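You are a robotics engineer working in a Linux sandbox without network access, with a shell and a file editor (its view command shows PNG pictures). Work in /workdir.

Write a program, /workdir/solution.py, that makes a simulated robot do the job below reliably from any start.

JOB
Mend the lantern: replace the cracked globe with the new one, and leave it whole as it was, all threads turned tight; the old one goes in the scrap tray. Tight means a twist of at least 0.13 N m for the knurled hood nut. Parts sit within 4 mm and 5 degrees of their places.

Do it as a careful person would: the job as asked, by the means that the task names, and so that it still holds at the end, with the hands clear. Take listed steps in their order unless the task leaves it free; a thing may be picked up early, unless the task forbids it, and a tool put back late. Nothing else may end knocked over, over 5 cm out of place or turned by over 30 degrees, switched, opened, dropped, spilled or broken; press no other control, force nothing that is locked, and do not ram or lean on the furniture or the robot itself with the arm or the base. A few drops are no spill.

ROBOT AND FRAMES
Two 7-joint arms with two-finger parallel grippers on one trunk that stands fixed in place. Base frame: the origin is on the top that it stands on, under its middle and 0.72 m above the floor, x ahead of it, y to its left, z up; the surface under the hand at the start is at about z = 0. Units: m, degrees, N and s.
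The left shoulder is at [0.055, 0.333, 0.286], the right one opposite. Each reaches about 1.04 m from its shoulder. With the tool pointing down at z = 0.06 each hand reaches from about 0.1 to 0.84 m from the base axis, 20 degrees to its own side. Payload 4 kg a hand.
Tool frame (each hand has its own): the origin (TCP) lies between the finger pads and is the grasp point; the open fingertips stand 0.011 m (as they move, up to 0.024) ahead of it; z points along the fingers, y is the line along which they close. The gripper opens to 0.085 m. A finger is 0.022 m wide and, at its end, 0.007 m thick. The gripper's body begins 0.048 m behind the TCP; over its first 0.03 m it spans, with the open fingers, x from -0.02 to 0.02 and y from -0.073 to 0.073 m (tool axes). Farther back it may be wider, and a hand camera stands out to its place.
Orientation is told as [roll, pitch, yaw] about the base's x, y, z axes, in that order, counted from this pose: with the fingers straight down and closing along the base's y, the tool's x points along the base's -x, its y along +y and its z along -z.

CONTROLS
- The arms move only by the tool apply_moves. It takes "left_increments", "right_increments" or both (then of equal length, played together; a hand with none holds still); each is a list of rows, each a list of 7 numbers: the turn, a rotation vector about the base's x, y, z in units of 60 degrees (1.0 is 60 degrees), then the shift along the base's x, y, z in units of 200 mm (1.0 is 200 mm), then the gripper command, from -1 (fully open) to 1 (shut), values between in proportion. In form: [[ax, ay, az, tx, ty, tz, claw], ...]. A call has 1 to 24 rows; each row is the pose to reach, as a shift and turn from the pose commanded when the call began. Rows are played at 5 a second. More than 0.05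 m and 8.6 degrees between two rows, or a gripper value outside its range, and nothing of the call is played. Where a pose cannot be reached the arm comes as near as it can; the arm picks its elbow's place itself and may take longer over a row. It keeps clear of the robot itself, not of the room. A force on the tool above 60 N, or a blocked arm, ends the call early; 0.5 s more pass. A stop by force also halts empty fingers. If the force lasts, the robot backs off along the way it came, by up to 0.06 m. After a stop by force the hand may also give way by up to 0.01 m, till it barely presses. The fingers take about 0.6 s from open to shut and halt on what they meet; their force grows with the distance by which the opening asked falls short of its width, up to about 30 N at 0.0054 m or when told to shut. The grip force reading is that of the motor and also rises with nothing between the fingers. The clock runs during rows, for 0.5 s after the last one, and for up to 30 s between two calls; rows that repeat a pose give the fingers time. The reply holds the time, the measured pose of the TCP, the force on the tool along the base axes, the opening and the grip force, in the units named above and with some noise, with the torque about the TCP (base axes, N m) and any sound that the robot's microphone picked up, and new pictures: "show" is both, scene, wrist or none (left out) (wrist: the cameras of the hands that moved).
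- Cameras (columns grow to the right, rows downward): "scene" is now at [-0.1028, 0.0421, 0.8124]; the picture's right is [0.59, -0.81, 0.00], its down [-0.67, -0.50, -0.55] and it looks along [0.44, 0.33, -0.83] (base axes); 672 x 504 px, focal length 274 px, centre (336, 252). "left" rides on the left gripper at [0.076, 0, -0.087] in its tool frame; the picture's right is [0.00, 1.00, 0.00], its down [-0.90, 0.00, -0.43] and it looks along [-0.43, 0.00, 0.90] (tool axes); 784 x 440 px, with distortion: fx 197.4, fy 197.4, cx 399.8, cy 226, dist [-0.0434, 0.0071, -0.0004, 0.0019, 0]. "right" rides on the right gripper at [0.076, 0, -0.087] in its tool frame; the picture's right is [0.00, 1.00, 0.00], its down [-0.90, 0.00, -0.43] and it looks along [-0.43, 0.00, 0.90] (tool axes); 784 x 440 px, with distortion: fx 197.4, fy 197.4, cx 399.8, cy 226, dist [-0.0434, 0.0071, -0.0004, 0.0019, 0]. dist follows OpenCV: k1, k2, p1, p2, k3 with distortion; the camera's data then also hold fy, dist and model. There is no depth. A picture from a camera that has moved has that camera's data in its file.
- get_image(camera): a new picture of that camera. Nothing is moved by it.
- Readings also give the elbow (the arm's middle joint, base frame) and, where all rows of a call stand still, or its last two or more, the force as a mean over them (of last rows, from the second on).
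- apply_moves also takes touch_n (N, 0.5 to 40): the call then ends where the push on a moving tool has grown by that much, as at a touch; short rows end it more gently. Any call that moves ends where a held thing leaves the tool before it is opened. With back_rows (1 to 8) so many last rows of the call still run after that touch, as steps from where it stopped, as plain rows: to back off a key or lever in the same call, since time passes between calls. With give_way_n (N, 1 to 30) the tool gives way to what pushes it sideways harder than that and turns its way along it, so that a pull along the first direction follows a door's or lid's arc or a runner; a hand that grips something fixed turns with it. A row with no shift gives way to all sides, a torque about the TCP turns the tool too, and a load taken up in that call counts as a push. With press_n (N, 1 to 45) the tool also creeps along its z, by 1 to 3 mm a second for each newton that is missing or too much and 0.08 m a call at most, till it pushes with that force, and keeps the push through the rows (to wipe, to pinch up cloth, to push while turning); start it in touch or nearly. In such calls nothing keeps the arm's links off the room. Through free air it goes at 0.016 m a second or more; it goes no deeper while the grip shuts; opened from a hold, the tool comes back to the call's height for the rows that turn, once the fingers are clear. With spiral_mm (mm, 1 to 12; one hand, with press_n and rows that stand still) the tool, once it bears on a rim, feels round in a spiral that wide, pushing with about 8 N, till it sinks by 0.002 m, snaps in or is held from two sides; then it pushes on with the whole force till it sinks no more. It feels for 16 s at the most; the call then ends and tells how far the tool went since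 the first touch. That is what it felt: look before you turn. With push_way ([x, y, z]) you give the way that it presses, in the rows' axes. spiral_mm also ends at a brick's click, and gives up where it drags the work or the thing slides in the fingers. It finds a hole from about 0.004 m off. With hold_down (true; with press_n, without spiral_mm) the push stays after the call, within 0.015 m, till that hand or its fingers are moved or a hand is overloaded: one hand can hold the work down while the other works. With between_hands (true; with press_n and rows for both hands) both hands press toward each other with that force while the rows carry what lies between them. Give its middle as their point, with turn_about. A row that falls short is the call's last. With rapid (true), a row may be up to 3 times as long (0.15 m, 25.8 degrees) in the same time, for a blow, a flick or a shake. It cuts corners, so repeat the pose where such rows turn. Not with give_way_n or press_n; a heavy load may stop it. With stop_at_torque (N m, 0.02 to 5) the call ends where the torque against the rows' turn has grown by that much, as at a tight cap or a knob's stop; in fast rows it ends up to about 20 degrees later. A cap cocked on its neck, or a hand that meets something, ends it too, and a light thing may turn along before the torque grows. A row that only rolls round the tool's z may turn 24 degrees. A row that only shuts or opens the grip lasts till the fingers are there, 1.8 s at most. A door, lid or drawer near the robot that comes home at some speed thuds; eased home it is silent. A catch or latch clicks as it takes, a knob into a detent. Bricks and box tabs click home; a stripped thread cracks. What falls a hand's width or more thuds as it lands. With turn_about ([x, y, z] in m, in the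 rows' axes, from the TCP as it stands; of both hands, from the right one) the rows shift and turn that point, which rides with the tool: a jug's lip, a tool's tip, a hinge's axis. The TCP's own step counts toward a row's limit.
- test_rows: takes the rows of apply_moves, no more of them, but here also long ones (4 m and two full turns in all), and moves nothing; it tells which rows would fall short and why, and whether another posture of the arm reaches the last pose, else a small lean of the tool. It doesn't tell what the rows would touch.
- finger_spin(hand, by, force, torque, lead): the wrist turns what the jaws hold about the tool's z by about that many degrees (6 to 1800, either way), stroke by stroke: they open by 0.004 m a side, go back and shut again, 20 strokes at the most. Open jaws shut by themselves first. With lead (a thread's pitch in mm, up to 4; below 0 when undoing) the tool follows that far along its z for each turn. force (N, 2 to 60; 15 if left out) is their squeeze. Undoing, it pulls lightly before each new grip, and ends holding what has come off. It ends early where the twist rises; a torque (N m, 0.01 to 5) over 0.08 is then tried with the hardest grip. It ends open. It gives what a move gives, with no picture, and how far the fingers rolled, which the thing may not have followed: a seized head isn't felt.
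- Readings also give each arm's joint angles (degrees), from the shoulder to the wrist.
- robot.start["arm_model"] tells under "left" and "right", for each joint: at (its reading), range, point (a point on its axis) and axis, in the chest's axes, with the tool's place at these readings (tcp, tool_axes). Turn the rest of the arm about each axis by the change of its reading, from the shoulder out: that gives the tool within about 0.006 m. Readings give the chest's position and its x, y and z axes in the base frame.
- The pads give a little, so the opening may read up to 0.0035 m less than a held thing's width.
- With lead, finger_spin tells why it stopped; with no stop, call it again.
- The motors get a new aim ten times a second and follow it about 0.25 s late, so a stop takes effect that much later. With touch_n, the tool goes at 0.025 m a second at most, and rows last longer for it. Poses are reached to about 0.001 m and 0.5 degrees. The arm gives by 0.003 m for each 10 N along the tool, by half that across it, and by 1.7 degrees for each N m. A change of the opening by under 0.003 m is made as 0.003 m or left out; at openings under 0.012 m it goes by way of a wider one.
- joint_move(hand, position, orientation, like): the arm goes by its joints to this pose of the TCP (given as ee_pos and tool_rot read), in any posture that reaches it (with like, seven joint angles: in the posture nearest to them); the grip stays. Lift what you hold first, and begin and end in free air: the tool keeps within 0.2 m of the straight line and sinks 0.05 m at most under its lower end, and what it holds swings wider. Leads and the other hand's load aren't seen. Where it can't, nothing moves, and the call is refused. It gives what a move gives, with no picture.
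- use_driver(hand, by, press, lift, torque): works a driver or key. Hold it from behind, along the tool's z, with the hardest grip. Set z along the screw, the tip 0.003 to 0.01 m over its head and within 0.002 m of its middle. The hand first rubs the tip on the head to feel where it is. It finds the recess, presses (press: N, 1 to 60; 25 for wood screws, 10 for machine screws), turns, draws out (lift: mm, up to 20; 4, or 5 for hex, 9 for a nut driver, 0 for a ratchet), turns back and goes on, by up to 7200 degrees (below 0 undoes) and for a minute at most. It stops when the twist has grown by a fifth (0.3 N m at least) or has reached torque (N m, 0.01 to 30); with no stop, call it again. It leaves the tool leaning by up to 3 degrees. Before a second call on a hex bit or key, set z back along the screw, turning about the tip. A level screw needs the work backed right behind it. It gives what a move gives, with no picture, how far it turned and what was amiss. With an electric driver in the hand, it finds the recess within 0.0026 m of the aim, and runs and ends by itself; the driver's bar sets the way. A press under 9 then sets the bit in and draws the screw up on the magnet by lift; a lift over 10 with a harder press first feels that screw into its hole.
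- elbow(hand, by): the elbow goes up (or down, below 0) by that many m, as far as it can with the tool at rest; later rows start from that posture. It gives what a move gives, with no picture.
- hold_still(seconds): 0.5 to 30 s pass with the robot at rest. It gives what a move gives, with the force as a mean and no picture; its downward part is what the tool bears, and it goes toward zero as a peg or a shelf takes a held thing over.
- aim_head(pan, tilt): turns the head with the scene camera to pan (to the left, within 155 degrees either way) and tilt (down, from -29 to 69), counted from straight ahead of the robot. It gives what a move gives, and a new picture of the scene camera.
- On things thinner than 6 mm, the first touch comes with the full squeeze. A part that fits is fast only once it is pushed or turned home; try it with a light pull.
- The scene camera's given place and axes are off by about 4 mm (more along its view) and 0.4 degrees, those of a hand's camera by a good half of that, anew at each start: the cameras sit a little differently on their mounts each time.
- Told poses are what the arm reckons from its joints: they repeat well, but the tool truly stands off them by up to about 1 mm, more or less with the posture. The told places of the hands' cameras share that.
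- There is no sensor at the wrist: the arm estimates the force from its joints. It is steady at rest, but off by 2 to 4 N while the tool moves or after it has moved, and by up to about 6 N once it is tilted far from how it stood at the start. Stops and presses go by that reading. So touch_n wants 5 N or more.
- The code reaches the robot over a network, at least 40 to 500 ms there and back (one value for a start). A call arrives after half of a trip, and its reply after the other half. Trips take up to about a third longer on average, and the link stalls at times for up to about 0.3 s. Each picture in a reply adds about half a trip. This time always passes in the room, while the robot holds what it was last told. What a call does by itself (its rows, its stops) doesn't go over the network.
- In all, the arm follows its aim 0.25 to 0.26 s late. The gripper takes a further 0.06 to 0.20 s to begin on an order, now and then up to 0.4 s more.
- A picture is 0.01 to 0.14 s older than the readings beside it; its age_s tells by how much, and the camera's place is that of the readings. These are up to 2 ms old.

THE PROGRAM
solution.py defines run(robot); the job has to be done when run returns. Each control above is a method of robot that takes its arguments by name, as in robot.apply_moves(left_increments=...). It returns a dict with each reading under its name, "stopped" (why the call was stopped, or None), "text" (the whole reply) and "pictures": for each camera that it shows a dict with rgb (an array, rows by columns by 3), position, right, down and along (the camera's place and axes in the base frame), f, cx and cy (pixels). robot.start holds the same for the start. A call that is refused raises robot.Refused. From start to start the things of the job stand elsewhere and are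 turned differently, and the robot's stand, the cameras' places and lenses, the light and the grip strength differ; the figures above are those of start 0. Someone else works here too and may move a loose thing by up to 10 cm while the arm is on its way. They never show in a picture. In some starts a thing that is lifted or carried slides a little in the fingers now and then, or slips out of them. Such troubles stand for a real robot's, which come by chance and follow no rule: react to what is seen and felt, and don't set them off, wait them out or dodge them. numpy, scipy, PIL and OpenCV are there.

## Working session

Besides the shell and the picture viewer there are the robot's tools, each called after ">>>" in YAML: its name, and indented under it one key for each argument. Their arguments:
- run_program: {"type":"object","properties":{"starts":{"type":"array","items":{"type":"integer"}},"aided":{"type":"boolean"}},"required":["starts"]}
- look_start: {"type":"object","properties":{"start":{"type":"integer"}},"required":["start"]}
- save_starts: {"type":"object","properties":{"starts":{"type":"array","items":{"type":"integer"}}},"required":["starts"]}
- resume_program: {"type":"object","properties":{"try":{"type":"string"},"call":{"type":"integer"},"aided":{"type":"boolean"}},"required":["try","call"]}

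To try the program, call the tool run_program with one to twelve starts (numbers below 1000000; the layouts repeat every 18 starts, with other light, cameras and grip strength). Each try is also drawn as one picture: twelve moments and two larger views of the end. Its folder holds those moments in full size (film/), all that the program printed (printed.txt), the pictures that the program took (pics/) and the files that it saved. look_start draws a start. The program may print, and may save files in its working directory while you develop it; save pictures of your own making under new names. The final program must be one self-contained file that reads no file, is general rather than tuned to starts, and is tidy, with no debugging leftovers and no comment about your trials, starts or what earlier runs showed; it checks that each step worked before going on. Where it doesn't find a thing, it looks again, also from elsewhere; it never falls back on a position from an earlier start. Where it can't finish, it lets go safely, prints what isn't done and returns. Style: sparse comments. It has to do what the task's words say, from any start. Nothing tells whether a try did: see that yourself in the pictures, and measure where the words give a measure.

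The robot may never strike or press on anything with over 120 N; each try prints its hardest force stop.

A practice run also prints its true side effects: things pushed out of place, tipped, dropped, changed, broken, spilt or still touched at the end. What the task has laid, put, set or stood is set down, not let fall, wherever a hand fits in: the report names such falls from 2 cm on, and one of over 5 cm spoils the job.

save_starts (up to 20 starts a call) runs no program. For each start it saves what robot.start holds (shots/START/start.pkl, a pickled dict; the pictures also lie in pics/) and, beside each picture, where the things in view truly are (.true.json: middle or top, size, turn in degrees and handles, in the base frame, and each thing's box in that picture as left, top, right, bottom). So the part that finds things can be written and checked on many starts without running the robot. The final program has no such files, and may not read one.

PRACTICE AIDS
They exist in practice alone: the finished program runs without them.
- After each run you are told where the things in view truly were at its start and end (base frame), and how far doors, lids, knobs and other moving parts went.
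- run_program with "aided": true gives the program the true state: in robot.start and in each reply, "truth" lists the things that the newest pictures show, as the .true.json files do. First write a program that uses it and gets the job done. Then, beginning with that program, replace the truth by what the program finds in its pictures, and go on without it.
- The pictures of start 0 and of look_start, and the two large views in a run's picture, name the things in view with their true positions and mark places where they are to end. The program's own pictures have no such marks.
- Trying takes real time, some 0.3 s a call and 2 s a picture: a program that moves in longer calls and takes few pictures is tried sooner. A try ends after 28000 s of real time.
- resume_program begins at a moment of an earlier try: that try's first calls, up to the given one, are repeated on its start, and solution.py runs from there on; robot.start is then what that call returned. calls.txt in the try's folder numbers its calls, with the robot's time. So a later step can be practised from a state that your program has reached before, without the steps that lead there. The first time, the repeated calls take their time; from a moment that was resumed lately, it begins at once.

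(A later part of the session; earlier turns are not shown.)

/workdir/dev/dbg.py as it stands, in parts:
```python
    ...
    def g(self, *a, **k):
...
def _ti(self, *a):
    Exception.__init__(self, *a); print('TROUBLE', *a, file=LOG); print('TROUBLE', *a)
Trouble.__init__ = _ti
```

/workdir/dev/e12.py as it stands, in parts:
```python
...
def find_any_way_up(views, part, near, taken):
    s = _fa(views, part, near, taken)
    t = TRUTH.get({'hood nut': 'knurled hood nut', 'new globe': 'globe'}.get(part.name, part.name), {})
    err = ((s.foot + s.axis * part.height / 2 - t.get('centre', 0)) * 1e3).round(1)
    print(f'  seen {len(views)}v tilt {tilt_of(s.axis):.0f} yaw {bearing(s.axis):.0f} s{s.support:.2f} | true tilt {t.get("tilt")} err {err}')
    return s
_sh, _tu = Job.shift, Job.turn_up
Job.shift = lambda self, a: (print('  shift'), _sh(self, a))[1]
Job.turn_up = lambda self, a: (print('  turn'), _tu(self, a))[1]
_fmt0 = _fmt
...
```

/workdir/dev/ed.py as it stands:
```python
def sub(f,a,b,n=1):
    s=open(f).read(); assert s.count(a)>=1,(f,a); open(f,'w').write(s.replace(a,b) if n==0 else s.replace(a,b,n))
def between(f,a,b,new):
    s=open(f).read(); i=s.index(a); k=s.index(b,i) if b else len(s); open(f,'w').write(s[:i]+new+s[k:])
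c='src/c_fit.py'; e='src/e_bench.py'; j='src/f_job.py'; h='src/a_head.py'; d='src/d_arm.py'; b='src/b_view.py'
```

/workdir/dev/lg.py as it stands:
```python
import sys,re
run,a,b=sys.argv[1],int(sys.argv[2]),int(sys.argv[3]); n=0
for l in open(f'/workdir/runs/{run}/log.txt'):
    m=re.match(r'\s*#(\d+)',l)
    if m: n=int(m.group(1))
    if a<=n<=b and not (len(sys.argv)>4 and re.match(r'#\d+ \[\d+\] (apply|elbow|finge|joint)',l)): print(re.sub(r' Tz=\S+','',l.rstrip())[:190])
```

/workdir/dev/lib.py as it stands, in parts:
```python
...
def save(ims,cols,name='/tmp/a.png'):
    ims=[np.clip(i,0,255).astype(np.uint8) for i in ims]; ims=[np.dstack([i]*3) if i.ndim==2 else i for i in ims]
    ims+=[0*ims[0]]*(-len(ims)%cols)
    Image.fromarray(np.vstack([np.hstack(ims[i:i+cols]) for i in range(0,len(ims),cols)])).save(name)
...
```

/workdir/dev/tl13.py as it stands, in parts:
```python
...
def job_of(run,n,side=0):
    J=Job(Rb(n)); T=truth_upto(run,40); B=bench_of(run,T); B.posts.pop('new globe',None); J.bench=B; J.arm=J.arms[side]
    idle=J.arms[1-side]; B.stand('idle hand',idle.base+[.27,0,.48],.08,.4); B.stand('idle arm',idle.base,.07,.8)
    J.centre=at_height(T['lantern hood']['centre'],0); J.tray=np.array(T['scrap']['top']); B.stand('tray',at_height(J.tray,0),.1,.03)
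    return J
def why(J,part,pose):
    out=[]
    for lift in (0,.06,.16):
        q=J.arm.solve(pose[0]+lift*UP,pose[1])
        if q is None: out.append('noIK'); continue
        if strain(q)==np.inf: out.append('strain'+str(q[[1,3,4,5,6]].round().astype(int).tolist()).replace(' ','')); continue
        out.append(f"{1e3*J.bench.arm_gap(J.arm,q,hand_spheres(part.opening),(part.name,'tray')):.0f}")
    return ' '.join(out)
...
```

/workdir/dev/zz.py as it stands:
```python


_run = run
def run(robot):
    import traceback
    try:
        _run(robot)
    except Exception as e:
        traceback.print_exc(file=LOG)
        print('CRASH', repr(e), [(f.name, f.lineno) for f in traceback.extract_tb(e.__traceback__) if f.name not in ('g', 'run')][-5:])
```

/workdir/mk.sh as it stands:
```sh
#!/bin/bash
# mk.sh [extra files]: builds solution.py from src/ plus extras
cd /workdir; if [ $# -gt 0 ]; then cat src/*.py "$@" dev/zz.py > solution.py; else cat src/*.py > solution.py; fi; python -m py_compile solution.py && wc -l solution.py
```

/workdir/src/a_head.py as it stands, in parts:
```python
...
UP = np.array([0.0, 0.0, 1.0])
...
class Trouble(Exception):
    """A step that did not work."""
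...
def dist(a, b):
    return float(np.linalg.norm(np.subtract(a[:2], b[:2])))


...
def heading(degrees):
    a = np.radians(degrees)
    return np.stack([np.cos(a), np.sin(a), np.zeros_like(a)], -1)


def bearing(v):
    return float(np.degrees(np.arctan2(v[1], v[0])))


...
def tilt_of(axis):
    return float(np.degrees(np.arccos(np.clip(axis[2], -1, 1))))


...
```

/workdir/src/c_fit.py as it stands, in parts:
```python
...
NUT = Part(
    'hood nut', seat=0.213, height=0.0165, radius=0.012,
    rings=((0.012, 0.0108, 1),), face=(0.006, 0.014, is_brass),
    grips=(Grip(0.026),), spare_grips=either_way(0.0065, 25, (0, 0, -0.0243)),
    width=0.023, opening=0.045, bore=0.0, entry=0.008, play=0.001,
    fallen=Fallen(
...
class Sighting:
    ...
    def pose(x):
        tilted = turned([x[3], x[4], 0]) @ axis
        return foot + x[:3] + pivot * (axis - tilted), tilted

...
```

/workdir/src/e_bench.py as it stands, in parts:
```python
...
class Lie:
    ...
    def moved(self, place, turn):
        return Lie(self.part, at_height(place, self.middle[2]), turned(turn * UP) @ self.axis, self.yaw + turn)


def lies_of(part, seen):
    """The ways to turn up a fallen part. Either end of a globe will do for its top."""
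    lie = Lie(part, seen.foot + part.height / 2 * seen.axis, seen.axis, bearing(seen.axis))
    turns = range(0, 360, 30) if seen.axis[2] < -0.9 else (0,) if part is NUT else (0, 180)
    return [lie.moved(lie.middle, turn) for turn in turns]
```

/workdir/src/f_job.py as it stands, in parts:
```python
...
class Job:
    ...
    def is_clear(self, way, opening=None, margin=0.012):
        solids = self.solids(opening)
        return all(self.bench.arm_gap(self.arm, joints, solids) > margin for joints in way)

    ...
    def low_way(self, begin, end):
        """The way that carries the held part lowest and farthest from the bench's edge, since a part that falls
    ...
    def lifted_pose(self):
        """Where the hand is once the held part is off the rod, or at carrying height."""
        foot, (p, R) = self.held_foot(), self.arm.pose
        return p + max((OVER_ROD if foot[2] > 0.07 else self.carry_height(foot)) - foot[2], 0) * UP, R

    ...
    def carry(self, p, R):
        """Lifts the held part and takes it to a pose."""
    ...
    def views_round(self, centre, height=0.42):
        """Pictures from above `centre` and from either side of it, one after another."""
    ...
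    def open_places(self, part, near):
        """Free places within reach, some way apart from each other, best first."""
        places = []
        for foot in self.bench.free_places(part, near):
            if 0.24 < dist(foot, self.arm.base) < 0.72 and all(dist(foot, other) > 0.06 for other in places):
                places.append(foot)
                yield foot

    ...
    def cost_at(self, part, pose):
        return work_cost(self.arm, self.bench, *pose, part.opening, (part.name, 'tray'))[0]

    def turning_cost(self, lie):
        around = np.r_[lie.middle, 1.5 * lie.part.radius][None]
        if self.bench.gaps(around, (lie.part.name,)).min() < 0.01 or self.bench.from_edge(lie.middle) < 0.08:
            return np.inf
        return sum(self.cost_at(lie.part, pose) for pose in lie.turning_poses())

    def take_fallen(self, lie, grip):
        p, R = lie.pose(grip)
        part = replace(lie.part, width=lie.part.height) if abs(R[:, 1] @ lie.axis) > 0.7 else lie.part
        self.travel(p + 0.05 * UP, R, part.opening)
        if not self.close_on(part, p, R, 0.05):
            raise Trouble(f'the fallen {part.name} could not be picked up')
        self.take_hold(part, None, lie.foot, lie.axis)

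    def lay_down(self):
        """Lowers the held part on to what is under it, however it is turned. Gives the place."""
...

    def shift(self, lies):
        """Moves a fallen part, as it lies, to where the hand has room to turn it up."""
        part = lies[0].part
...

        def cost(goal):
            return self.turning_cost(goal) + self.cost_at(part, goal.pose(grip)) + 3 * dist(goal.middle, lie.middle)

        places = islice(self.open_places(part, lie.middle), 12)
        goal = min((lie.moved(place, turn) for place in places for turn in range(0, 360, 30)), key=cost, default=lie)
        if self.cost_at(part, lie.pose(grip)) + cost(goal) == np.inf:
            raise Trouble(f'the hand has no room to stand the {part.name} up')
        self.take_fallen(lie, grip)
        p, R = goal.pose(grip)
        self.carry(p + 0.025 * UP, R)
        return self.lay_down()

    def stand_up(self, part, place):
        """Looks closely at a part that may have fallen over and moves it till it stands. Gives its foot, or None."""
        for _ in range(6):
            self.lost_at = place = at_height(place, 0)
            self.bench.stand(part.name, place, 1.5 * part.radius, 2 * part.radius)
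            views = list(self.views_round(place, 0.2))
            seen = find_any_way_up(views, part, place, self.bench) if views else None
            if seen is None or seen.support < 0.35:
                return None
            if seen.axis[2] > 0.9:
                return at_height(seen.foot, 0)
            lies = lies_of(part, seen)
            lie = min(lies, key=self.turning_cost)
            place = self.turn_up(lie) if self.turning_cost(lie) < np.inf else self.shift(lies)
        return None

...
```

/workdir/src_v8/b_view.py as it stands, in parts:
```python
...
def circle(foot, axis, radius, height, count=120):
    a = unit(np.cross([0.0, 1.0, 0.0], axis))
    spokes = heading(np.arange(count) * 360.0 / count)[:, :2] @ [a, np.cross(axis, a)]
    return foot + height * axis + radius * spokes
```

>>> run_program:
  starts: [301,302,303,304,305,307,309,311]
  aided: true

```text
start 301: the program ran to its end; ended at 704 s after 321 calls; force stops 0; side effects: none; picture: runs/038_start301/film.png
truly, at the start (base frame, m): globe middle [0.478, 0.337, 0.039], turned 114.0 degrees; globe guard middle [0.382, 0.212, 0.132], turned 45.0 degrees; lantern hood middle [0.382, 0.212, 0.195], turned 45.0 degrees; knurled hood nut middle [0.382, 0.212, 0.221], turned 45.0 degrees; cracked globe middle [0.382, 0.212, 0.129], turned 45.0 degrees; scrap top [0.184, -0.014, 0.004], turned 45.0 degrees; storm lantern middle [0.38, 0.21, 0.11], turned 45.0 degrees; lantern leaflet middle [0.28, 0.576, 0.133], turned 46.0 degrees; scrap tray middle [0.184, -0.014, 0.015], turned 45.0 degrees
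truly, at the end (base frame, m): 
== new globe
TROUBLE on purpose
  seen 6v tilt 90 yaw 104 s0.74 | true tilt 90 err [ 0.9  0.4 -0.5]
  shift
  seen 6v tilt 90 yaw 74 s0.79 | true tilt 90 err [ 1.1  1.5 -0.5]
  turn
  seen 6v tilt 0 yaw -20 s0.64 | true tilt 180 err [ 1.2  0.9 -1.6]
#137 [287] hunt(new globe,[457.4,407.3,103.9]) -> None at [585.2,356.9,0.0]
== hood nut
TROUBLE on purpose
  seen 4v tilt 90 yaw 34 s0.76 | true tilt 0 err [  -6.5  150.1 -209. ]
  shift
TROUBLE the hand has no room to stand the hood nut up
  seen 4v tilt 90 yaw 34 s0.85 | true tilt 0 err [  -6.4  150.1 -209. ]
  shift
TROUBLE the hand has no room to stand the hood nut up
  seen 4v tilt 90 yaw 34 s0.75 | true tilt 0 err [  -6.6  150.1 -209. ]
  shift
TROUBLE the hand has no room to stand the hood nut up
  seen 4v tilt 90 yaw 31 s0.78 | true tilt 0 err [  -6.3  150.  -209. ]
  shift
TROUBLE the hand has no room to stand the hood nut up
FAILED the hand has no room to stand the hood nut up [0.382, 0.212, 0.221] 0

start 302: the program ran to its end; ended at 530 s after 217 calls; force stops 0; side effects: sl globe is still touched; picture: runs/038_start302/film.png
truly, at the start (base frame, m): globe middle [0.123, 0.169, 0.039], turned -58.0 degrees; globe guard middle [0.255, 0.283, 0.132], turned -135.0 degrees; lantern hood middle [0.255, 0.283, 0.195], turned -135.0 degrees; knurled hood nut middle [0.255, 0.283, 0.221], turned -135.0 degrees; cracked globe middle [0.255, 0.283, 0.129], turned -135.0 degrees; scrap top [0.453, 0.509, 0.004], turned -135.0 degrees; lantern leaflet middle [0.364, -0.035, 0.133], turned -126.0 degrees; storm lantern middle [0.256, 0.285, 0.11], turned -135.0 degrees
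truly, at the end (base frame, m): globe middle [0.134, 0.253, 0.043], turned 2.0 degrees; globe guard middle [0.255, 0.283, 0.132], turned -135.0 degrees; lantern hood middle [0.255, 0.283, 0.195], turned -135.0 degrees; knurled hood nut middle [0.255, 0.283, 0.221], turned -135.0 degrees; cracked globe middle [0.255, 0.283, 0.129], turned -135.0 degrees; scrap top [0.453, 0.509, 0.004], turned -135.0 degrees; storm lantern middle [0.256, 0.285, 0.11], turned -135.0 degrees; lantern leaflet middle [0.364, -0.035, 0.133], turned -126.0 degrees; scrap tray middle [0.453, 0.509, 0.015], turned -135.0 degrees
== new globe
TROUBLE on purpose
  seen 5v tilt 90 yaw -88 s0.48 | true tilt 90 err [-1.1 -2.2  0.5]
  shift
TROUBLE there is no clear way for the arm
  seen 4v tilt 90 yaw -89 s0.64 | true tilt 90 err [-1.4 -1.   0.5]
  shift
TROUBLE there is no clear way for the arm
  seen 4v tilt 90 yaw 91 s0.62 | true tilt 90 err [-1.1 -1.6  0.5]
  shift
TROUBLE there is no clear way for the arm
  seen 4v tilt 90 yaw 92 s0.57 | true tilt 90 err [-0.8 -1.3  0.5]
  shift
TROUBLE there is no clear way for the arm
FAILED there is no clear way for the arm [0.134, 0.253, 0.043] 90

start 303: the program ran to its end; ended at 1068 s after 501 calls; force stops 0; side effects: none; picture: runs/038_start303/film.png
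truly, at the start (base frame, m): globe middle [0.506, 0.205, 0.039], turned -22.0 degrees; globe guard middle [0.311, 0.142, 0.132], turned 45.0 degrees; lantern hood middle [0.311, 0.142, 0.195], turned 45.0 degrees; knurled hood nut middle [0.311, 0.142, 0.221], turned 45.0 degrees; cracked globe middle [0.311, 0.142, 0.129], turned 45.0 degrees; scrap top [0.113, -0.085, 0.004], turned 45.0 degrees; storm lantern middle [0.309, 0.14, 0.11], turned 45.0 degrees; lantern leaflet middle [0.356, 0.571, 0.133], turned 51.0 degrees
truly, at the end (base frame, m): globe middle [0.501, 0.185, 0.039], turned -22.0 degrees; globe guard middle [0.311, 0.142, 0.132], turned 45.0 degrees; lantern hood middle [0.311, 0.142, 0.195], turned 45.0 degrees; knurled hood nut middle [0.651, 0.341, 0.008], turned 69.0 degrees; cracked globe middle [0.311, 0.142, 0.129], turned 45.0 degrees; scrap top [0.113, -0.085, 0.004], turned 45.0 degrees; lantern leaflet middle [0.356, 0.571, 0.133], turned 51.0 degrees; storm lantern middle [0.309, 0.14, 0.11], turned 45.0 degrees
== new globe
TROUBLE on purpose
#62 [128] hunt(new globe,[468.2,154.9,95.5]) -> None at [461.4,141.2,0.0]
== hood nut
#134 [316] heard: thud
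TROUBLE on purpose
  seen 4v tilt 180 yaw -180 s0.77 | true tilt 180 err [1.1 0.3 2.4]
  shift
  seen 5v tilt 180 yaw -180 s0.68 | true tilt 180 err [ 1.4 -0.3  3.3]
  turn
  seen 5v tilt 90 yaw -94 s0.52 | true tilt 88 err [1.  0.9 1. ]
  turn
  seen 5v tilt 0 yaw -177 s0.72 | true tilt 0 err [ 1.5 -0.2 -0.1]
#246 [544] hunt(hood nut,[406.8,293.6,103.6]) -> None at [555.5,340.8,0.0]
== hood nut
TROUBLE on purpose
  seen 6v tilt 180 yaw -180 s0.53 | true tilt 180 err [ 0.6 -0.4  2.6]
  turn
  seen 6v tilt 90 yaw 96 s0.47 | true tilt 88 err [ 0.7 -0.4  1. ]
  turn
  seen 6v tilt 0 yaw 57 s0.60 | true tilt 0 err [0.9 0.  0.1]
#356 [767] hunt(hood nut,[547.7,337.3,91.8]) -> None at [578.9,275.0,0.0]
== new globe
TROUBLE on purpose
#395 [839] hunt(new globe,[475.7,172.6,91.1]) -> None at [502.2,185.1,0.0]
== hood nut
TROUBLE on purpose
  seen 6v tilt 90 yaw -151 s0.51 | true tilt 88 err [1.2 0.1 1. ]
  shift
  seen 6v tilt 90 yaw 90 s0.54 | true tilt 88 err [ 1.  -0.5  1. ]
  turn
  seen 6v tilt 0 yaw 65 s0.65 | true tilt 0 err [ 1.1 -0.4  0.4]
#501 [1067] hunt(hood nut,[565.0,246.3,73.2]) -> None at [652.1,340.6,0.0]

start 304: the program ran to its end; ended at 1262 s after 547 calls; force stops 0; side effects: none; picture: runs/038_start304/film.png
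truly, at the start (base frame, m): globe middle [0.463, 0.192, 0.039], turned -117.0 degrees; globe guard middle [0.311, 0.142, 0.132], turned 45.0 degrees; lantern hood middle [0.311, 0.142, 0.195], turned 45.0 degrees; knurled hood nut middle [0.311, 0.142, 0.221], turned 45.0 degrees; cracked globe middle [0.311, 0.142, 0.129], turned 45.0 degrees; scrap top [0.113, -0.085, 0.004], turned 45.0 degrees; storm lantern middle [0.309, 0.14, 0.11], turned 45.0 degrees; lantern leaflet middle [0.313, 0.582, 0.133], turned 51.0 degrees
truly, at the end (base frame, m): globe middle [0.479, 0.224, 0.039], turned 102.0 degrees; globe guard middle [0.311, 0.142, 0.132], turned 45.0 degrees; lantern hood middle [0.311, 0.142, 0.195], turned 45.0 degrees; knurled hood nut middle [0.607, 0.498, 0.008], turned 36.0 degrees; cracked globe middle [0.311, 0.142, 0.129], turned 45.0 degrees; scrap top [0.113, -0.085, 0.004], turned 45.0 degrees; lantern leaflet middle [0.313, 0.582, 0.133], turned 51.0 degrees
== new globe
#46 [105] heard: thud
TROUBLE on purpose
  seen 6v tilt 90 yaw 78 s0.70 | true tilt 90 err [ 1.  -0.7 -0.5]
  turn
  seen 6v tilt 0 yaw -84 s0.57 | true tilt 180 err [ 0.2  0.  -2.1]
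#113 [255] hunt(new globe,[476.3,225.8,138.8]) -> None at [472.2,184.1,0.0]
== hood nut
TROUBLE on purpose
  seen 6v tilt 90 yaw -155 s0.73 | true tilt 0 err [ 213.1  222.  -209. ]
  shift
  seen 6v tilt 90 yaw 82 s0.61 | true tilt 0 err [ 281.4  238.4 -209. ]
  turn
  seen 6v tilt 0 yaw 2 s0.75 | true tilt 0 err [ 281.1  236.5 -213.6]
#273 [627] hunt(hood nut,[447.3,355.3,99.2]) -> None at [592.1,378.5,0.0]
== hood nut
TROUBLE on purpose
#292 [663] left hand out of reach, approached as far as the arm can: row 10 (row 10: joint 6, 7 at its end (1 is at the shoulder); short by 0.001 m and 3.0 degrees)
TROUBLE the left arm fell short of a pose
  seen 6v tilt 90 yaw -131 s0.63 | true tilt 0 err [ 381.9  274.1 -209. ]
  shift
  seen 6v tilt 90 yaw -71 s0.53 | true tilt 0 err [ 341.4  299.6 -209. ]
  turn
  seen 6v tilt 0 yaw -39 s0.75 | true tilt 0 err [ 341.8  301.7 -213.5]
#376 [872] hunt(hood nut,[599.3,415.6,96.9]) -> None at [652.8,443.7,0.0]
== new globe
#396 [914] heard: thud
TROUBLE on purpose
#413 [946] hunt(new globe,[470.7,218.5,139.2]) -> None at [479.5,224.3,0.0]
== hood nut
TROUBLE on purpose
  seen 6v tilt 90 yaw 163 s0.61 | true tilt 88 err [0.2 0.5 1. ]
  shift
  seen 6v tilt 90 yaw -79 s0.60 | true tilt 88 err [1.1 0.1 1. ]
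  turn
  seen 6v tilt 90 yaw -51 s0.45 | true tilt 0 err [ 1.7 -3.   4. ]
  shift
TROUBLE the fallen hood nut could not be picked up
  seen 5v tilt 0 yaw -119 s0.82 | true tilt 0 err [ 0.2  0.2 -0.6]
#547 [1261] hunt(hood nut,[672.7,463.3,0.0]) -> None at [607.2,498.2,0.0]

start 305: the program ran to its end; ended at 1276 s after 552 calls; force stops 0; side effects: none; picture: runs/038_start305/film.png
truly, at the start (base frame, m): globe middle [0.028, 0.15, 0.039], turned -144.0 degrees; globe guard middle [0.255, 0.283, 0.132], turned -135.0 degrees; lantern hood middle [0.255, 0.283, 0.195], turned -135.0 degrees; knurled hood nut middle [0.255, 0.283, 0.221], turned -135.0 degrees; cracked globe middle [0.255, 0.283, 0.129], turned -135.0 degrees; scrap top [0.453, 0.509, 0.004], turned -135.0 degrees; lantern leaflet middle [0.3, 0.005, 0.133], turned -122.0 degrees; scrap tray middle [0.453, 0.509, 0.015], turned -135.0 degrees; storm lantern middle [0.256, 0.285, 0.11], turned -135.0 degrees
truly, at the end (base frame, m): globe middle [0.059, 0.209, 0.041], turned -156.0 degrees; globe guard middle [0.254, 0.283, 0.132], turned -135.0 degrees; lantern hood middle [0.254, 0.283, 0.195], turned -135.0 degrees; knurled hood nut middle [0.641, 0.376, 0.008], turned 141.0 degrees; cracked globe middle [0.254, 0.283, 0.129], turned -135.0 degrees; scrap top [0.453, 0.509, 0.004], turned -135.0 degrees; lantern leaflet middle [0.3, 0.005, 0.133], turned -122.0 degrees
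== new globe
#51 [112] heard: thud
TROUBLE on purpose
#67 [140] hunt(new globe,[88.0,145.3,141.2]) -> None at [93.6,128.4,0.0]
== hood nut
TROUBLE on purpose
  seen 6v tilt 90 yaw 146 s0.59 | true tilt 88 err [-0.6  0.5  1. ]
  shift
  seen 6v tilt 90 yaw 84 s0.56 | true tilt 88 err [-0.5 -0.1  1. ]
  turn
  seen 6v tilt 0 yaw 151 s0.71 | true tilt 0 err [-0.6  0.5  0.5]
#236 [542] hunt(hood nut,[492.6,277.6,78.5]) -> None at [594.4,320.5,0.0]
== hood nut
#248 [566] stopped in row 8 (left hand): the held thing left the tool
TROUBLE on purpose
  seen 6v tilt 180 yaw -180 s0.61 | true tilt 180 err [-1.5  1.   3. ]
  turn
  seen 6v tilt 90 yaw -91 s0.52 | true tilt 88 err [-1.1  0.8  1. ]
  turn
#319 [724] stopped in row 13 (left hand): the held thing left the tool
TROUBLE the hood nut slipped out of the hand
  seen 6v tilt 90 yaw -106 s0.55 | true tilt 88 err [-0.4  0.3  1. ]
  turn
  seen 6v tilt 0 yaw 140 s0.65 | true tilt 0 err [-1.3  0.6  0.7]
#382 [865] hunt(hood nut,[627.0,322.5,30.3]) -> None at [639.7,376.6,0.0]
== new globe
TROUBLE on purpose
  seen 1v tilt 0 yaw 0 s0.00 | true tilt 90 err [-2.   0.5 -2. ]
  seen 1v tilt 0 yaw 0 s0.00 | true tilt 90 err [ 0.3 -1.3 -2. ]
TROUBLE the new globe was not found standing upright
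  seen 1v tilt 0 yaw 0 s0.00 | true tilt 90 err [-1.6  1.2 -2. ]
  seen 1v tilt 0 yaw 0 s0.00 | true tilt 90 err [ 0.4 -1.7 -2. ]
TROUBLE the new globe was not found standing upright
  seen 1v tilt 0 yaw 0 s0.00 | true tilt 90 err [-2.2  1.3 -2. ]
  seen 1v tilt 0 yaw 0 s0.00 | true tilt 90 err [ 0.2 -1.5 -2. ]
TROUBLE the new globe was not found standing upright
  seen 1v tilt 0 yaw 0 s0.00 | true tilt 90 err [-1.9  1.3 -2. ]
  seen 1v tilt 0 yaw 0 s0.00 | true tilt 90 err [ 0.5 -1.1 -2. ]
TROUBLE the new globe was not found standing upright
FAILED the new globe was not found standing upright [0.059, 0.209, 0.041] 90

start 307: the program ran to its end; ended at 520 s after 238 calls; force stops 0; side effects: none; picture: runs/038_start307/film.png
truly, at the start (base frame, m): globe middle [0.493, 0.244, 0.039], turned 142.0 degrees; globe guard middle [0.311, 0.142, 0.132], turned 45.0 degrees; lantern hood middle [0.311, 0.142, 0.195], turned 45.0 degrees; knurled hood nut middle [0.311, 0.142, 0.221], turned 45.0 degrees; cracked globe middle [0.311, 0.142, 0.129], turned 45.0 degrees; scrap top [0.113, -0.085, 0.004], turned 45.0 degrees; lantern leaflet middle [0.355, 0.539, 0.133], turned 58.0 degrees; storm lantern middle [0.309, 0.14, 0.11], turned 45.0 degrees
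truly, at the end (base frame, m): globe middle [0.527, 0.308, 0.039], turned 141.0 degrees; globe guard middle [0.311, 0.142, 0.132], turned 45.0 degrees; lantern hood middle [0.311, 0.141, 0.195], turned 45.0 degrees; knurled hood nut middle [0.422, 0.443, 0.011], turned 42.0 degrees; cracked globe middle [0.311, 0.142, 0.129], turned 45.0 degrees; scrap top [0.113, -0.085, 0.004], turned 45.0 degrees; lantern leaflet middle [0.355, 0.539, 0.133], turned 58.0 degrees; storm lantern middle [0.309, 0.14, 0.11], turned 45.0 degrees
== new globe
#45 [92] heard: thud
TROUBLE on purpose
#62 [120] hunt(new globe,[477.3,282.9,109.1]) -> None at [527.3,307.3,0.0]
== hood nut
TROUBLE on purpose
#134 [301] left hand out of reach, approached as far as the arm can: row 5 (row 5: joint 6 at its end (1 is at the shoulder); short by 0.005 m and 1.0 degrees)
TROUBLE the left arm fell short of a pose
  seen 4v tilt 90 yaw -47 s0.72 | true tilt 88 err [ 0.7 -0.6  1. ]
  shift
TROUBLE the hand has no room to stand the hood nut up
  seen 4v tilt 90 yaw -46 s0.76 | true tilt 88 err [ 0.7 -0.6  1. ]
  shift
TROUBLE the hand has no room to stand the hood nut up
  seen 4v tilt 90 yaw -48 s0.68 | true tilt 88 err [ 1.3 -0.5  1. ]
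  shift
TROUBLE the hand has no room to stand the hood nut up
  seen 4v tilt 90 yaw -46 s0.68 | true tilt 88 err [ 0.9 -0.3  1. ]
  shift
TROUBLE the hand has no room to stand the hood nut up
FAILED the hand has no room to stand the hood nut up [0.422, 0.443, 0.011] 88

start 309: the program ran to its end; ended at 407 s after 195 calls; force stops 0; side effects: none; picture: runs/038_start309/film.png
truly, at the start (base frame, m): globe middle [0.153, 0.168, 0.039], turned 96.0 degrees; globe guard middle [0.255, 0.283, 0.132], turned -135.0 degrees; lantern hood middle [0.255, 0.283, 0.195], turned -135.0 degrees; knurled hood nut middle [0.255, 0.283, 0.221], turned -135.0 degrees; cracked globe middle [0.255, 0.283, 0.129], turned -135.0 degrees; scrap top [0.453, 0.509, 0.004], turned -135.0 degrees; lantern leaflet middle [0.396, -0.018, 0.133], turned -126.0 degrees; storm lantern middle [0.256, 0.285, 0.11], turned -135.0 degrees
truly, at the end (base frame, m): globe middle [0.056, 0.147, 0.041], turned -45.0 degrees; globe guard middle [0.255, 0.283, 0.132], turned -135.0 degrees; lantern hood middle [0.255, 0.283, 0.195], turned -135.0 degrees; knurled hood nut middle [0.255, 0.283, 0.221], turned -135.0 degrees; cracked globe middle [0.255, 0.283, 0.129], turned -135.0 degrees; scrap top [0.453, 0.509, 0.004], turned -135.0 degrees; lantern leaflet middle [0.396, -0.018, 0.133], turned -126.0 degrees
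== new globe
#45 [92] heard: thud
TROUBLE on purpose
  seen 4v tilt 90 yaw 129 s0.75 | true tilt 90 err [ 0.2 -1.   0.5]
  shift
#80 [164] left hand out of reach, approached as far as the arm can: row 20 (row 20: joint 6 at its end (1 is at the shoulder); short by 0.009 m and 0.0 degrees) the left upper arm leant on something, up to 11 N
TROUBLE the left arm fell short of a pose
#85 [176] heard: thud
  seen 1v tilt 0 yaw 0 s0.00 | true tilt 90 err [ 0.1 -1.1 -2. ]
  seen 1v tilt 0 yaw 0 s0.00 | true tilt 90 err [ 0.4 -1.  -2. ]
TROUBLE the new globe was not found standing upright
  seen 1v tilt 0 yaw 0 s0.00 | true tilt 90 err [-0.3 -1.2 -2. ]
  seen 1v tilt 0 yaw 0 s0.00 | true tilt 90 err [ 0.3 -0.9 -2. ]
TROUBLE the new globe was not found standing upright
  seen 1v tilt 0 yaw 0 s0.00 | true tilt 90 err [-0.2 -1.3 -2. ]
  seen 1v tilt 0 yaw 0 s0.00 | true tilt 90 err [ 0.5 -0.8 -2. ]
TROUBLE the new globe was not found standing upright
FAILED the new globe was not found standing upright [0.056, 0.147, 0.041] 90

start 311: the program ran to its end; ended at 302 s after 140 calls; force stops 0; side effects: none; picture: runs/038_start311/film.png
truly, at the start (base frame, m): globe middle [0.181, 0.296, 0.039], turned -3.0 degrees; globe guard middle [0.12, 0.12, 0.132], turned 90.0 degrees; lantern hood middle [0.12, 0.12, 0.195], turned 90.0 degrees; knurled hood nut middle [0.12, 0.12, 0.221], turned 90.0 degrees; cracked globe middle [0.12, 0.12, 0.129], turned 90.0 degrees; scrap top [0.14, -0.18, 0.004], turned 90.0 degrees
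truly, at the end (base frame, m): globe middle [0.109, 0.235, 0.04], turned -52.0 degrees; globe guard middle [0.12, 0.12, 0.132], turned 90.0 degrees; lantern hood middle [0.12, 0.12, 0.195], turned 90.0 degrees; knurled hood nut middle [0.12, 0.12, 0.221], turned 90.0 degrees; cracked globe middle [0.12, 0.12, 0.129], turned 90.0 degrees; scrap top [0.14, -0.18, 0.004], turned 90.0 degrees; storm lantern middle [0.12, 0.117, 0.11], turned 90.0 degrees
== new globe
TROUBLE on purpose
  seen 2v tilt 90 yaw 38 s0.48 | true tilt 90 err [-3.   1.4  0.5]
  shift
TROUBLE the hand has no room to stand the new globe up
TROUBLE the new globe was not found standing upright
TROUBLE the new globe was not found standing upright
TROUBLE the new globe was not found standing upright
FAILED the new globe was not found standing upright [0.109, 0.235, 0.04] 90
```

```bash
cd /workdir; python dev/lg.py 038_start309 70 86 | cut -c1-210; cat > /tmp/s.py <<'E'
import sys; sys.argv=sys.argv[:1]
exec(open('/workdir/dev/tl13.py').read())
ims=[]
for run,n,c,yaw in (('038_start301',13,[.376,.362],34),('038_start307',1,[.422,.443],-47)):
    J=job_of(run,n); part=NUT; seen=Sighting(np.r_[c,.012]-.008*heading(float(yaw)),heading(float(yaw)),1)
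    for lie in lies_of(part,seen):
        print([ (g.turn,g.lean,why(J,part,lie.pose(g))) for g in part.fallen.grips])
    im=np.zeros((500,500,3),np.uint8); D=J.bench.clutter.data; 
    px=lambda p:(int(250-(p[1]-c[1])*1000),int(250-(p[0]-c[0])*1000))
    for p in D[np.argsort(D[:,2])]: cv2.circle(im,px(p),5,(int(60+p[2]*700),80,60),-1)
    cv2.circle(im,px(J.centre),64,(255,255,0),1); cv2.circle(im,px(c),12,(0,255,0),2); ims.append(im)
save(ims,2)
E
python /tmp/s.py | cut -c1-900
```

```text
#70 [137] apply l p=[157.1,48.8,198.5] r=[4.2,7.7,20.8] F=[0.1,-0.6,1.0] w=60.4 q=[33,14,-36,117,0,56,91]
#71 [140] apply l p=[156.1,52.2,197.2] r=[-2.1,-5.1,119.8] F=[-1.4,0.4,-1.4] w=60.4 q=[55,12,-20,117,6,58,-17]
#72 [143] apply l p=[158.0,46.3,200.1] r=[0.1,10.3,-140.6] F=[-0.9,0.7,0.0] w=60.4 q=[74,11,-7,118,12,58,-127]
#74 [150] apply l p=[158.1,46.3,199.8] r=[0.0,10.2,-140.8] F=[-0.6,0.8,0.1] w=85.2 q=[74,11,-7,118,12,57,-127]
#75 [154] apply l p=[107.5,217.8,119.8] r=[0.2,-30.1,128.5] F=[0.1,-0.6,1.7] w=85.2 q=[41,23,-21,135,3,52,-14]
#76 [154] apply l p=[107.3,217.8,90.9] r=[0.1,-30.3,128.8] F=[0.7,-1.0,1.5] w=85.2 q=[43,29,-20,137,5,46,-16]
#77 [157] apply l p=[108.1,217.5,39.8] r=[0.1,-30.1,128.8] F=[-0.8,-0.6,1.3] w=85.2 q=[46,39,-16,138,9,34,-18]
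#77 [157] feel_down(0.0504,0) -> None
#78 [158] apply l p=[108.2,217.4,39.9] r=[0.2,-30.1,129.2] F=[-0.5,-0.8,2.3] w=79.6 q=[46,39,-16,139,8,34,-18]
#78 [158] close_on(new globe,[107.5,217.7,40.5],..,0.0500) -> True
#78 [158] take_fallen(Lie([91.2,238.0,40.5],309),G(0.065,-30)) -> None
   #79 T globe [0.091, 0.239, 0.044] yaw 39.0 tilt 90
#79 [159] apply l p=[108.3,217.5,44.6] r=[0.1,-30.0,129.2] F=[0.3,-1.0,-0.2] w=79.6 q=[45,38,-16,139,8,35,-18]
   #80 T globe [0.09, 0.239, 0.42] yaw 31.0 tilt 95
#80 [164] apply l p=[107.5,217.3,422.9] r=[-0.2,-30.1,129.4] F=[0.5,-0.2,-1.4] w=79.2 q=[34,-5,-21,97,-4,118,-5] left hand out of reach, approached as far as the arm can: row 20 (row 20: joi
TROUBLE the left arm fell short of a pose
   #81 T globe [0.09, 0.239, 0.324] yaw 31.0 tilt 95
#81 [170] apply l p=[108.0,217.2,326.7] r=[-0.2,-30.1,129.3] F=[0.8,-0.2,0.2] w=79.2 q=[35,-2,-22,113,-4,99,-5]
   #82 T globe [0.091, 0.238, 0.276] yaw 41.0 tilt 89
#82 [173] apply l p=[108.5,216.7,275.7] r=[-0.2,-30.1,129.3] F=[0.8,-0.1,-0.5] w=79.6 q=[35,2,-23,120,-3,89,-7] the left upper arm leant on something, up to 5 N stopped in row 15 (left hand)
   #83 T globe [0.091, 0.238, 0.279] yaw 40.0 tilt 89
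#83 [174] apply l p=[108.0,217.0,279.6] r=[-0.2,-29.6,129.2] F=[2.4,-1.7,-2.2] w=79.6 q=[35,1,-23,119,-3,89,-6] the left upper arm leant on something, up to 4 N
   #84 T globe [0.091, 0.238, 0.277] yaw 41.0 tilt 89
#84 [175] apply l p=[108.9,217.1,277.2] r=[-0.2,-30.1,129.3] F=[0.9,-0.5,0.2] w=79.6 q=[35,2,-23,120,-3,89,-7] stopped in row 3 (left hand): TOUCH
#84 [175] feel_down(0.3830,0.0120) -> 0.2373
   #85 T globe [0.045, 0.167, 0.047] yaw -52.0 tilt 99
#85 [176] apply l p=[107.8,217.0,277.2] r=[-0.2,-30.1,129.3] F=[0.6,-0.3,1.2] w=85.2 q=[35,2,-23,120,-3,89,-7] heard: thud
   #86 T globe [0.056, 0.147, 0.041] yaw -45.0 tilt 90
#86 [178] apply l p=[107.6,217.3,326.6] r=[-0.2,-29.9,129.4] F=[0.1,-0.3,0.9] w=85.2 q=[34,-2,-22,113,-4,99,-5]
#86 [178] lay_down() -> [90.5,237.9,423.5]
[(0, 0, '15 23 39'), (90, 0, '-2 10 53'), (180, 0, '19 23 39'), (270, 0, '30 38 44'), (0, 30, 'strain[48,102,-11,59,169] 52 56'), (90, 30, 'strain[39,138,-83,30,175] -21 23'), (180, 30, 'strain[42,155,144,43,160] strain[24,153,122,28,-174] 18'), (270, 30, '-32 -17 19'), (0, -30, 'strain[42,155,144,43,-20] strain[24,153,122,28,6] 18'), (90, -30, '-32 -26 0'), (180, -30, '52 52 56'), (270, -30, '-44 -26 2')]
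[(0, 0, '-23 -20 2'), (90, 0, '-26 -23 12'), (180, 0, '-13 -3 23'), (270, 0, '-26 -23 12'), (0, 30, '-5 9 28'), (90, 30, 'strain[53,88,-9,68,168] -15 19'), (180, 30, '-50 -48 -11'), (270, 30, 'strain[39,145,142,34,174] strain[25,143,120,23,-160] -3'), (0, -30, '-50 -48 -23'), (90, -30, 'strain[39,145,142,34,-6] strain[25,144,120,23,20] -3'), (180, -30, '-5 9 28'), (270, -30, '-25 -15 19')]
```

View /tmp/a.png

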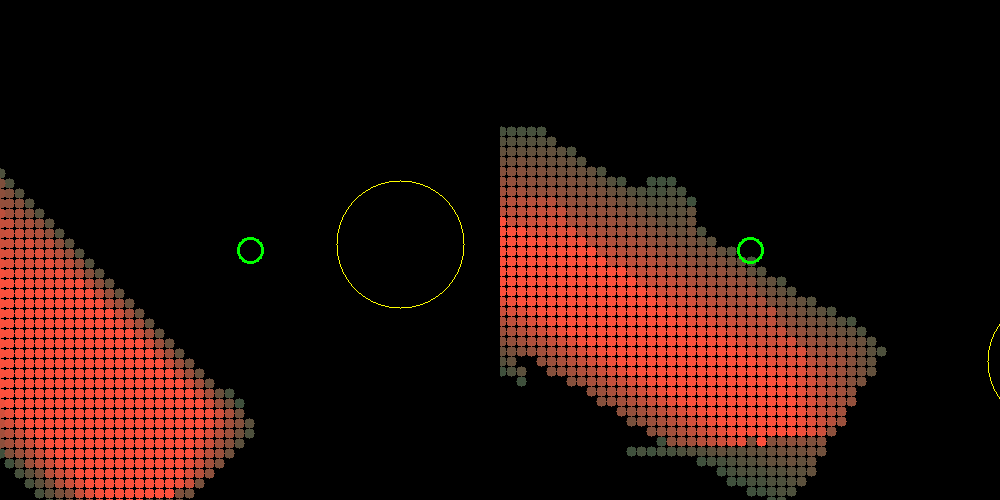

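```bash
cd /workdir && python - <<'E'
exec(open('/workdir/dev/ed.py').read())
between(j,'    def shift(self, lies):','    def stand_up(','''    def shift(self, lies):
        """Moves a fallen part, as it lies, to where the hand has room to turn it up."""
        part = lies[0].part
        ways = [(lie, grip) for lie in lies for grip in part.fallen.grips]
        lie, grip = min(ways, key=lambda way: self.cost_at(part, way[0].pose(way[1])) + abs(way[1].lean) / 60)
        goals = []
        for place in islice(self.open_places(replace(part, radius=0.06), lie.middle), 16):
            for goal in (lie.moved(place, turn) for turn in range(0, 360, 30)):
                p, R = goal.pose(grip)
                cost = self.turning_cost(goal) + self.cost_at(part, (p, R)) + 3 * dist(place, lie.middle)
                goals += [(cost, (p + 0.025 * UP, R))] if cost < np.inf else []
        if not goals or self.cost_at(part, lie.pose(grip)) == np.inf:
            raise Trouble(f'the hand has no room to stand the {part.name} up')
        self.take_fallen(lie, grip)
        goals = sorted(goals, key=lambda goal: goal[0])[:20]
        _, end = min(goals, key=lambda goal: 4 * goal[0] + self.low_way(self.lifted_pose(), goal[1])[0])
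        self.carry(*end)
        return self.lay_down()

''')
sub(j,"self.views_round(place, 0.2))","self.views_round(place, 0.15 + 4 * part.radius))")
E
sed -n '/def route/,/return None/p' src/f_job.py; grep -c "leant" runs/0{25,26,28,30,31,32}*/log.txt | grep -v ":0"
```

```text
    def route(self, begin, end, opening=None, margin=0.012):
        """The joints' way across between two poses at the least height that is clear, or None."""
        for floor in (0, 0.12, 0.18, 0.24, 0.28, 0.32, 0.36, 0.41, 0.47)[3 * bool(self.hold):]:
            way = self.arm.joint_way(*((at_height(p, max(p[2], floor)), R) for p, R in (begin, end)))
            if way is not None and self.is_clear(way, opening, margin):
                return way
        return None
```

```bash
cd /workdir && python - <<'E'
exec(open('/workdir/dev/ed.py').read())
sub(j,'''            if way is not None and self.is_clear(way, opening, margin):
                return way
        return None
''','''            if way is not None and self.is_clear(way, opening, margin):
                return way
            if way is not None and self.hold and not self.is_clear(way[[0, -1]], margin=0):
                break
        return None
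''')
sub('dev/e12.py',"""    print(f'  seen {len(views)}v tilt {tilt_of(s.axis):.0f} yaw {bearing(s.axis):.0f} s{s.support:.2f} | true tilt {t.get("tilt")} err {err}')""","""    print(f'  {len(views)}v t{tilt_of(s.axis):.0f} s{s.support:.2f} | t{t.get("tilt")} e{np.linalg.norm(err):.0f}', end='')""")
sub('dev/e12.py',"print('  shift')","print(' shift')"); sub('dev/e12.py',"print('  turn')","print(' turn')")
sub('dev/dbg.py',"print('TROUBLE', *a)\n","a != ('on purpose',) and print('TROUBLE', *a)\n")
E
./mk.sh dev/dbg.py dev/e12.py
```

```text
1914 solution.py
```

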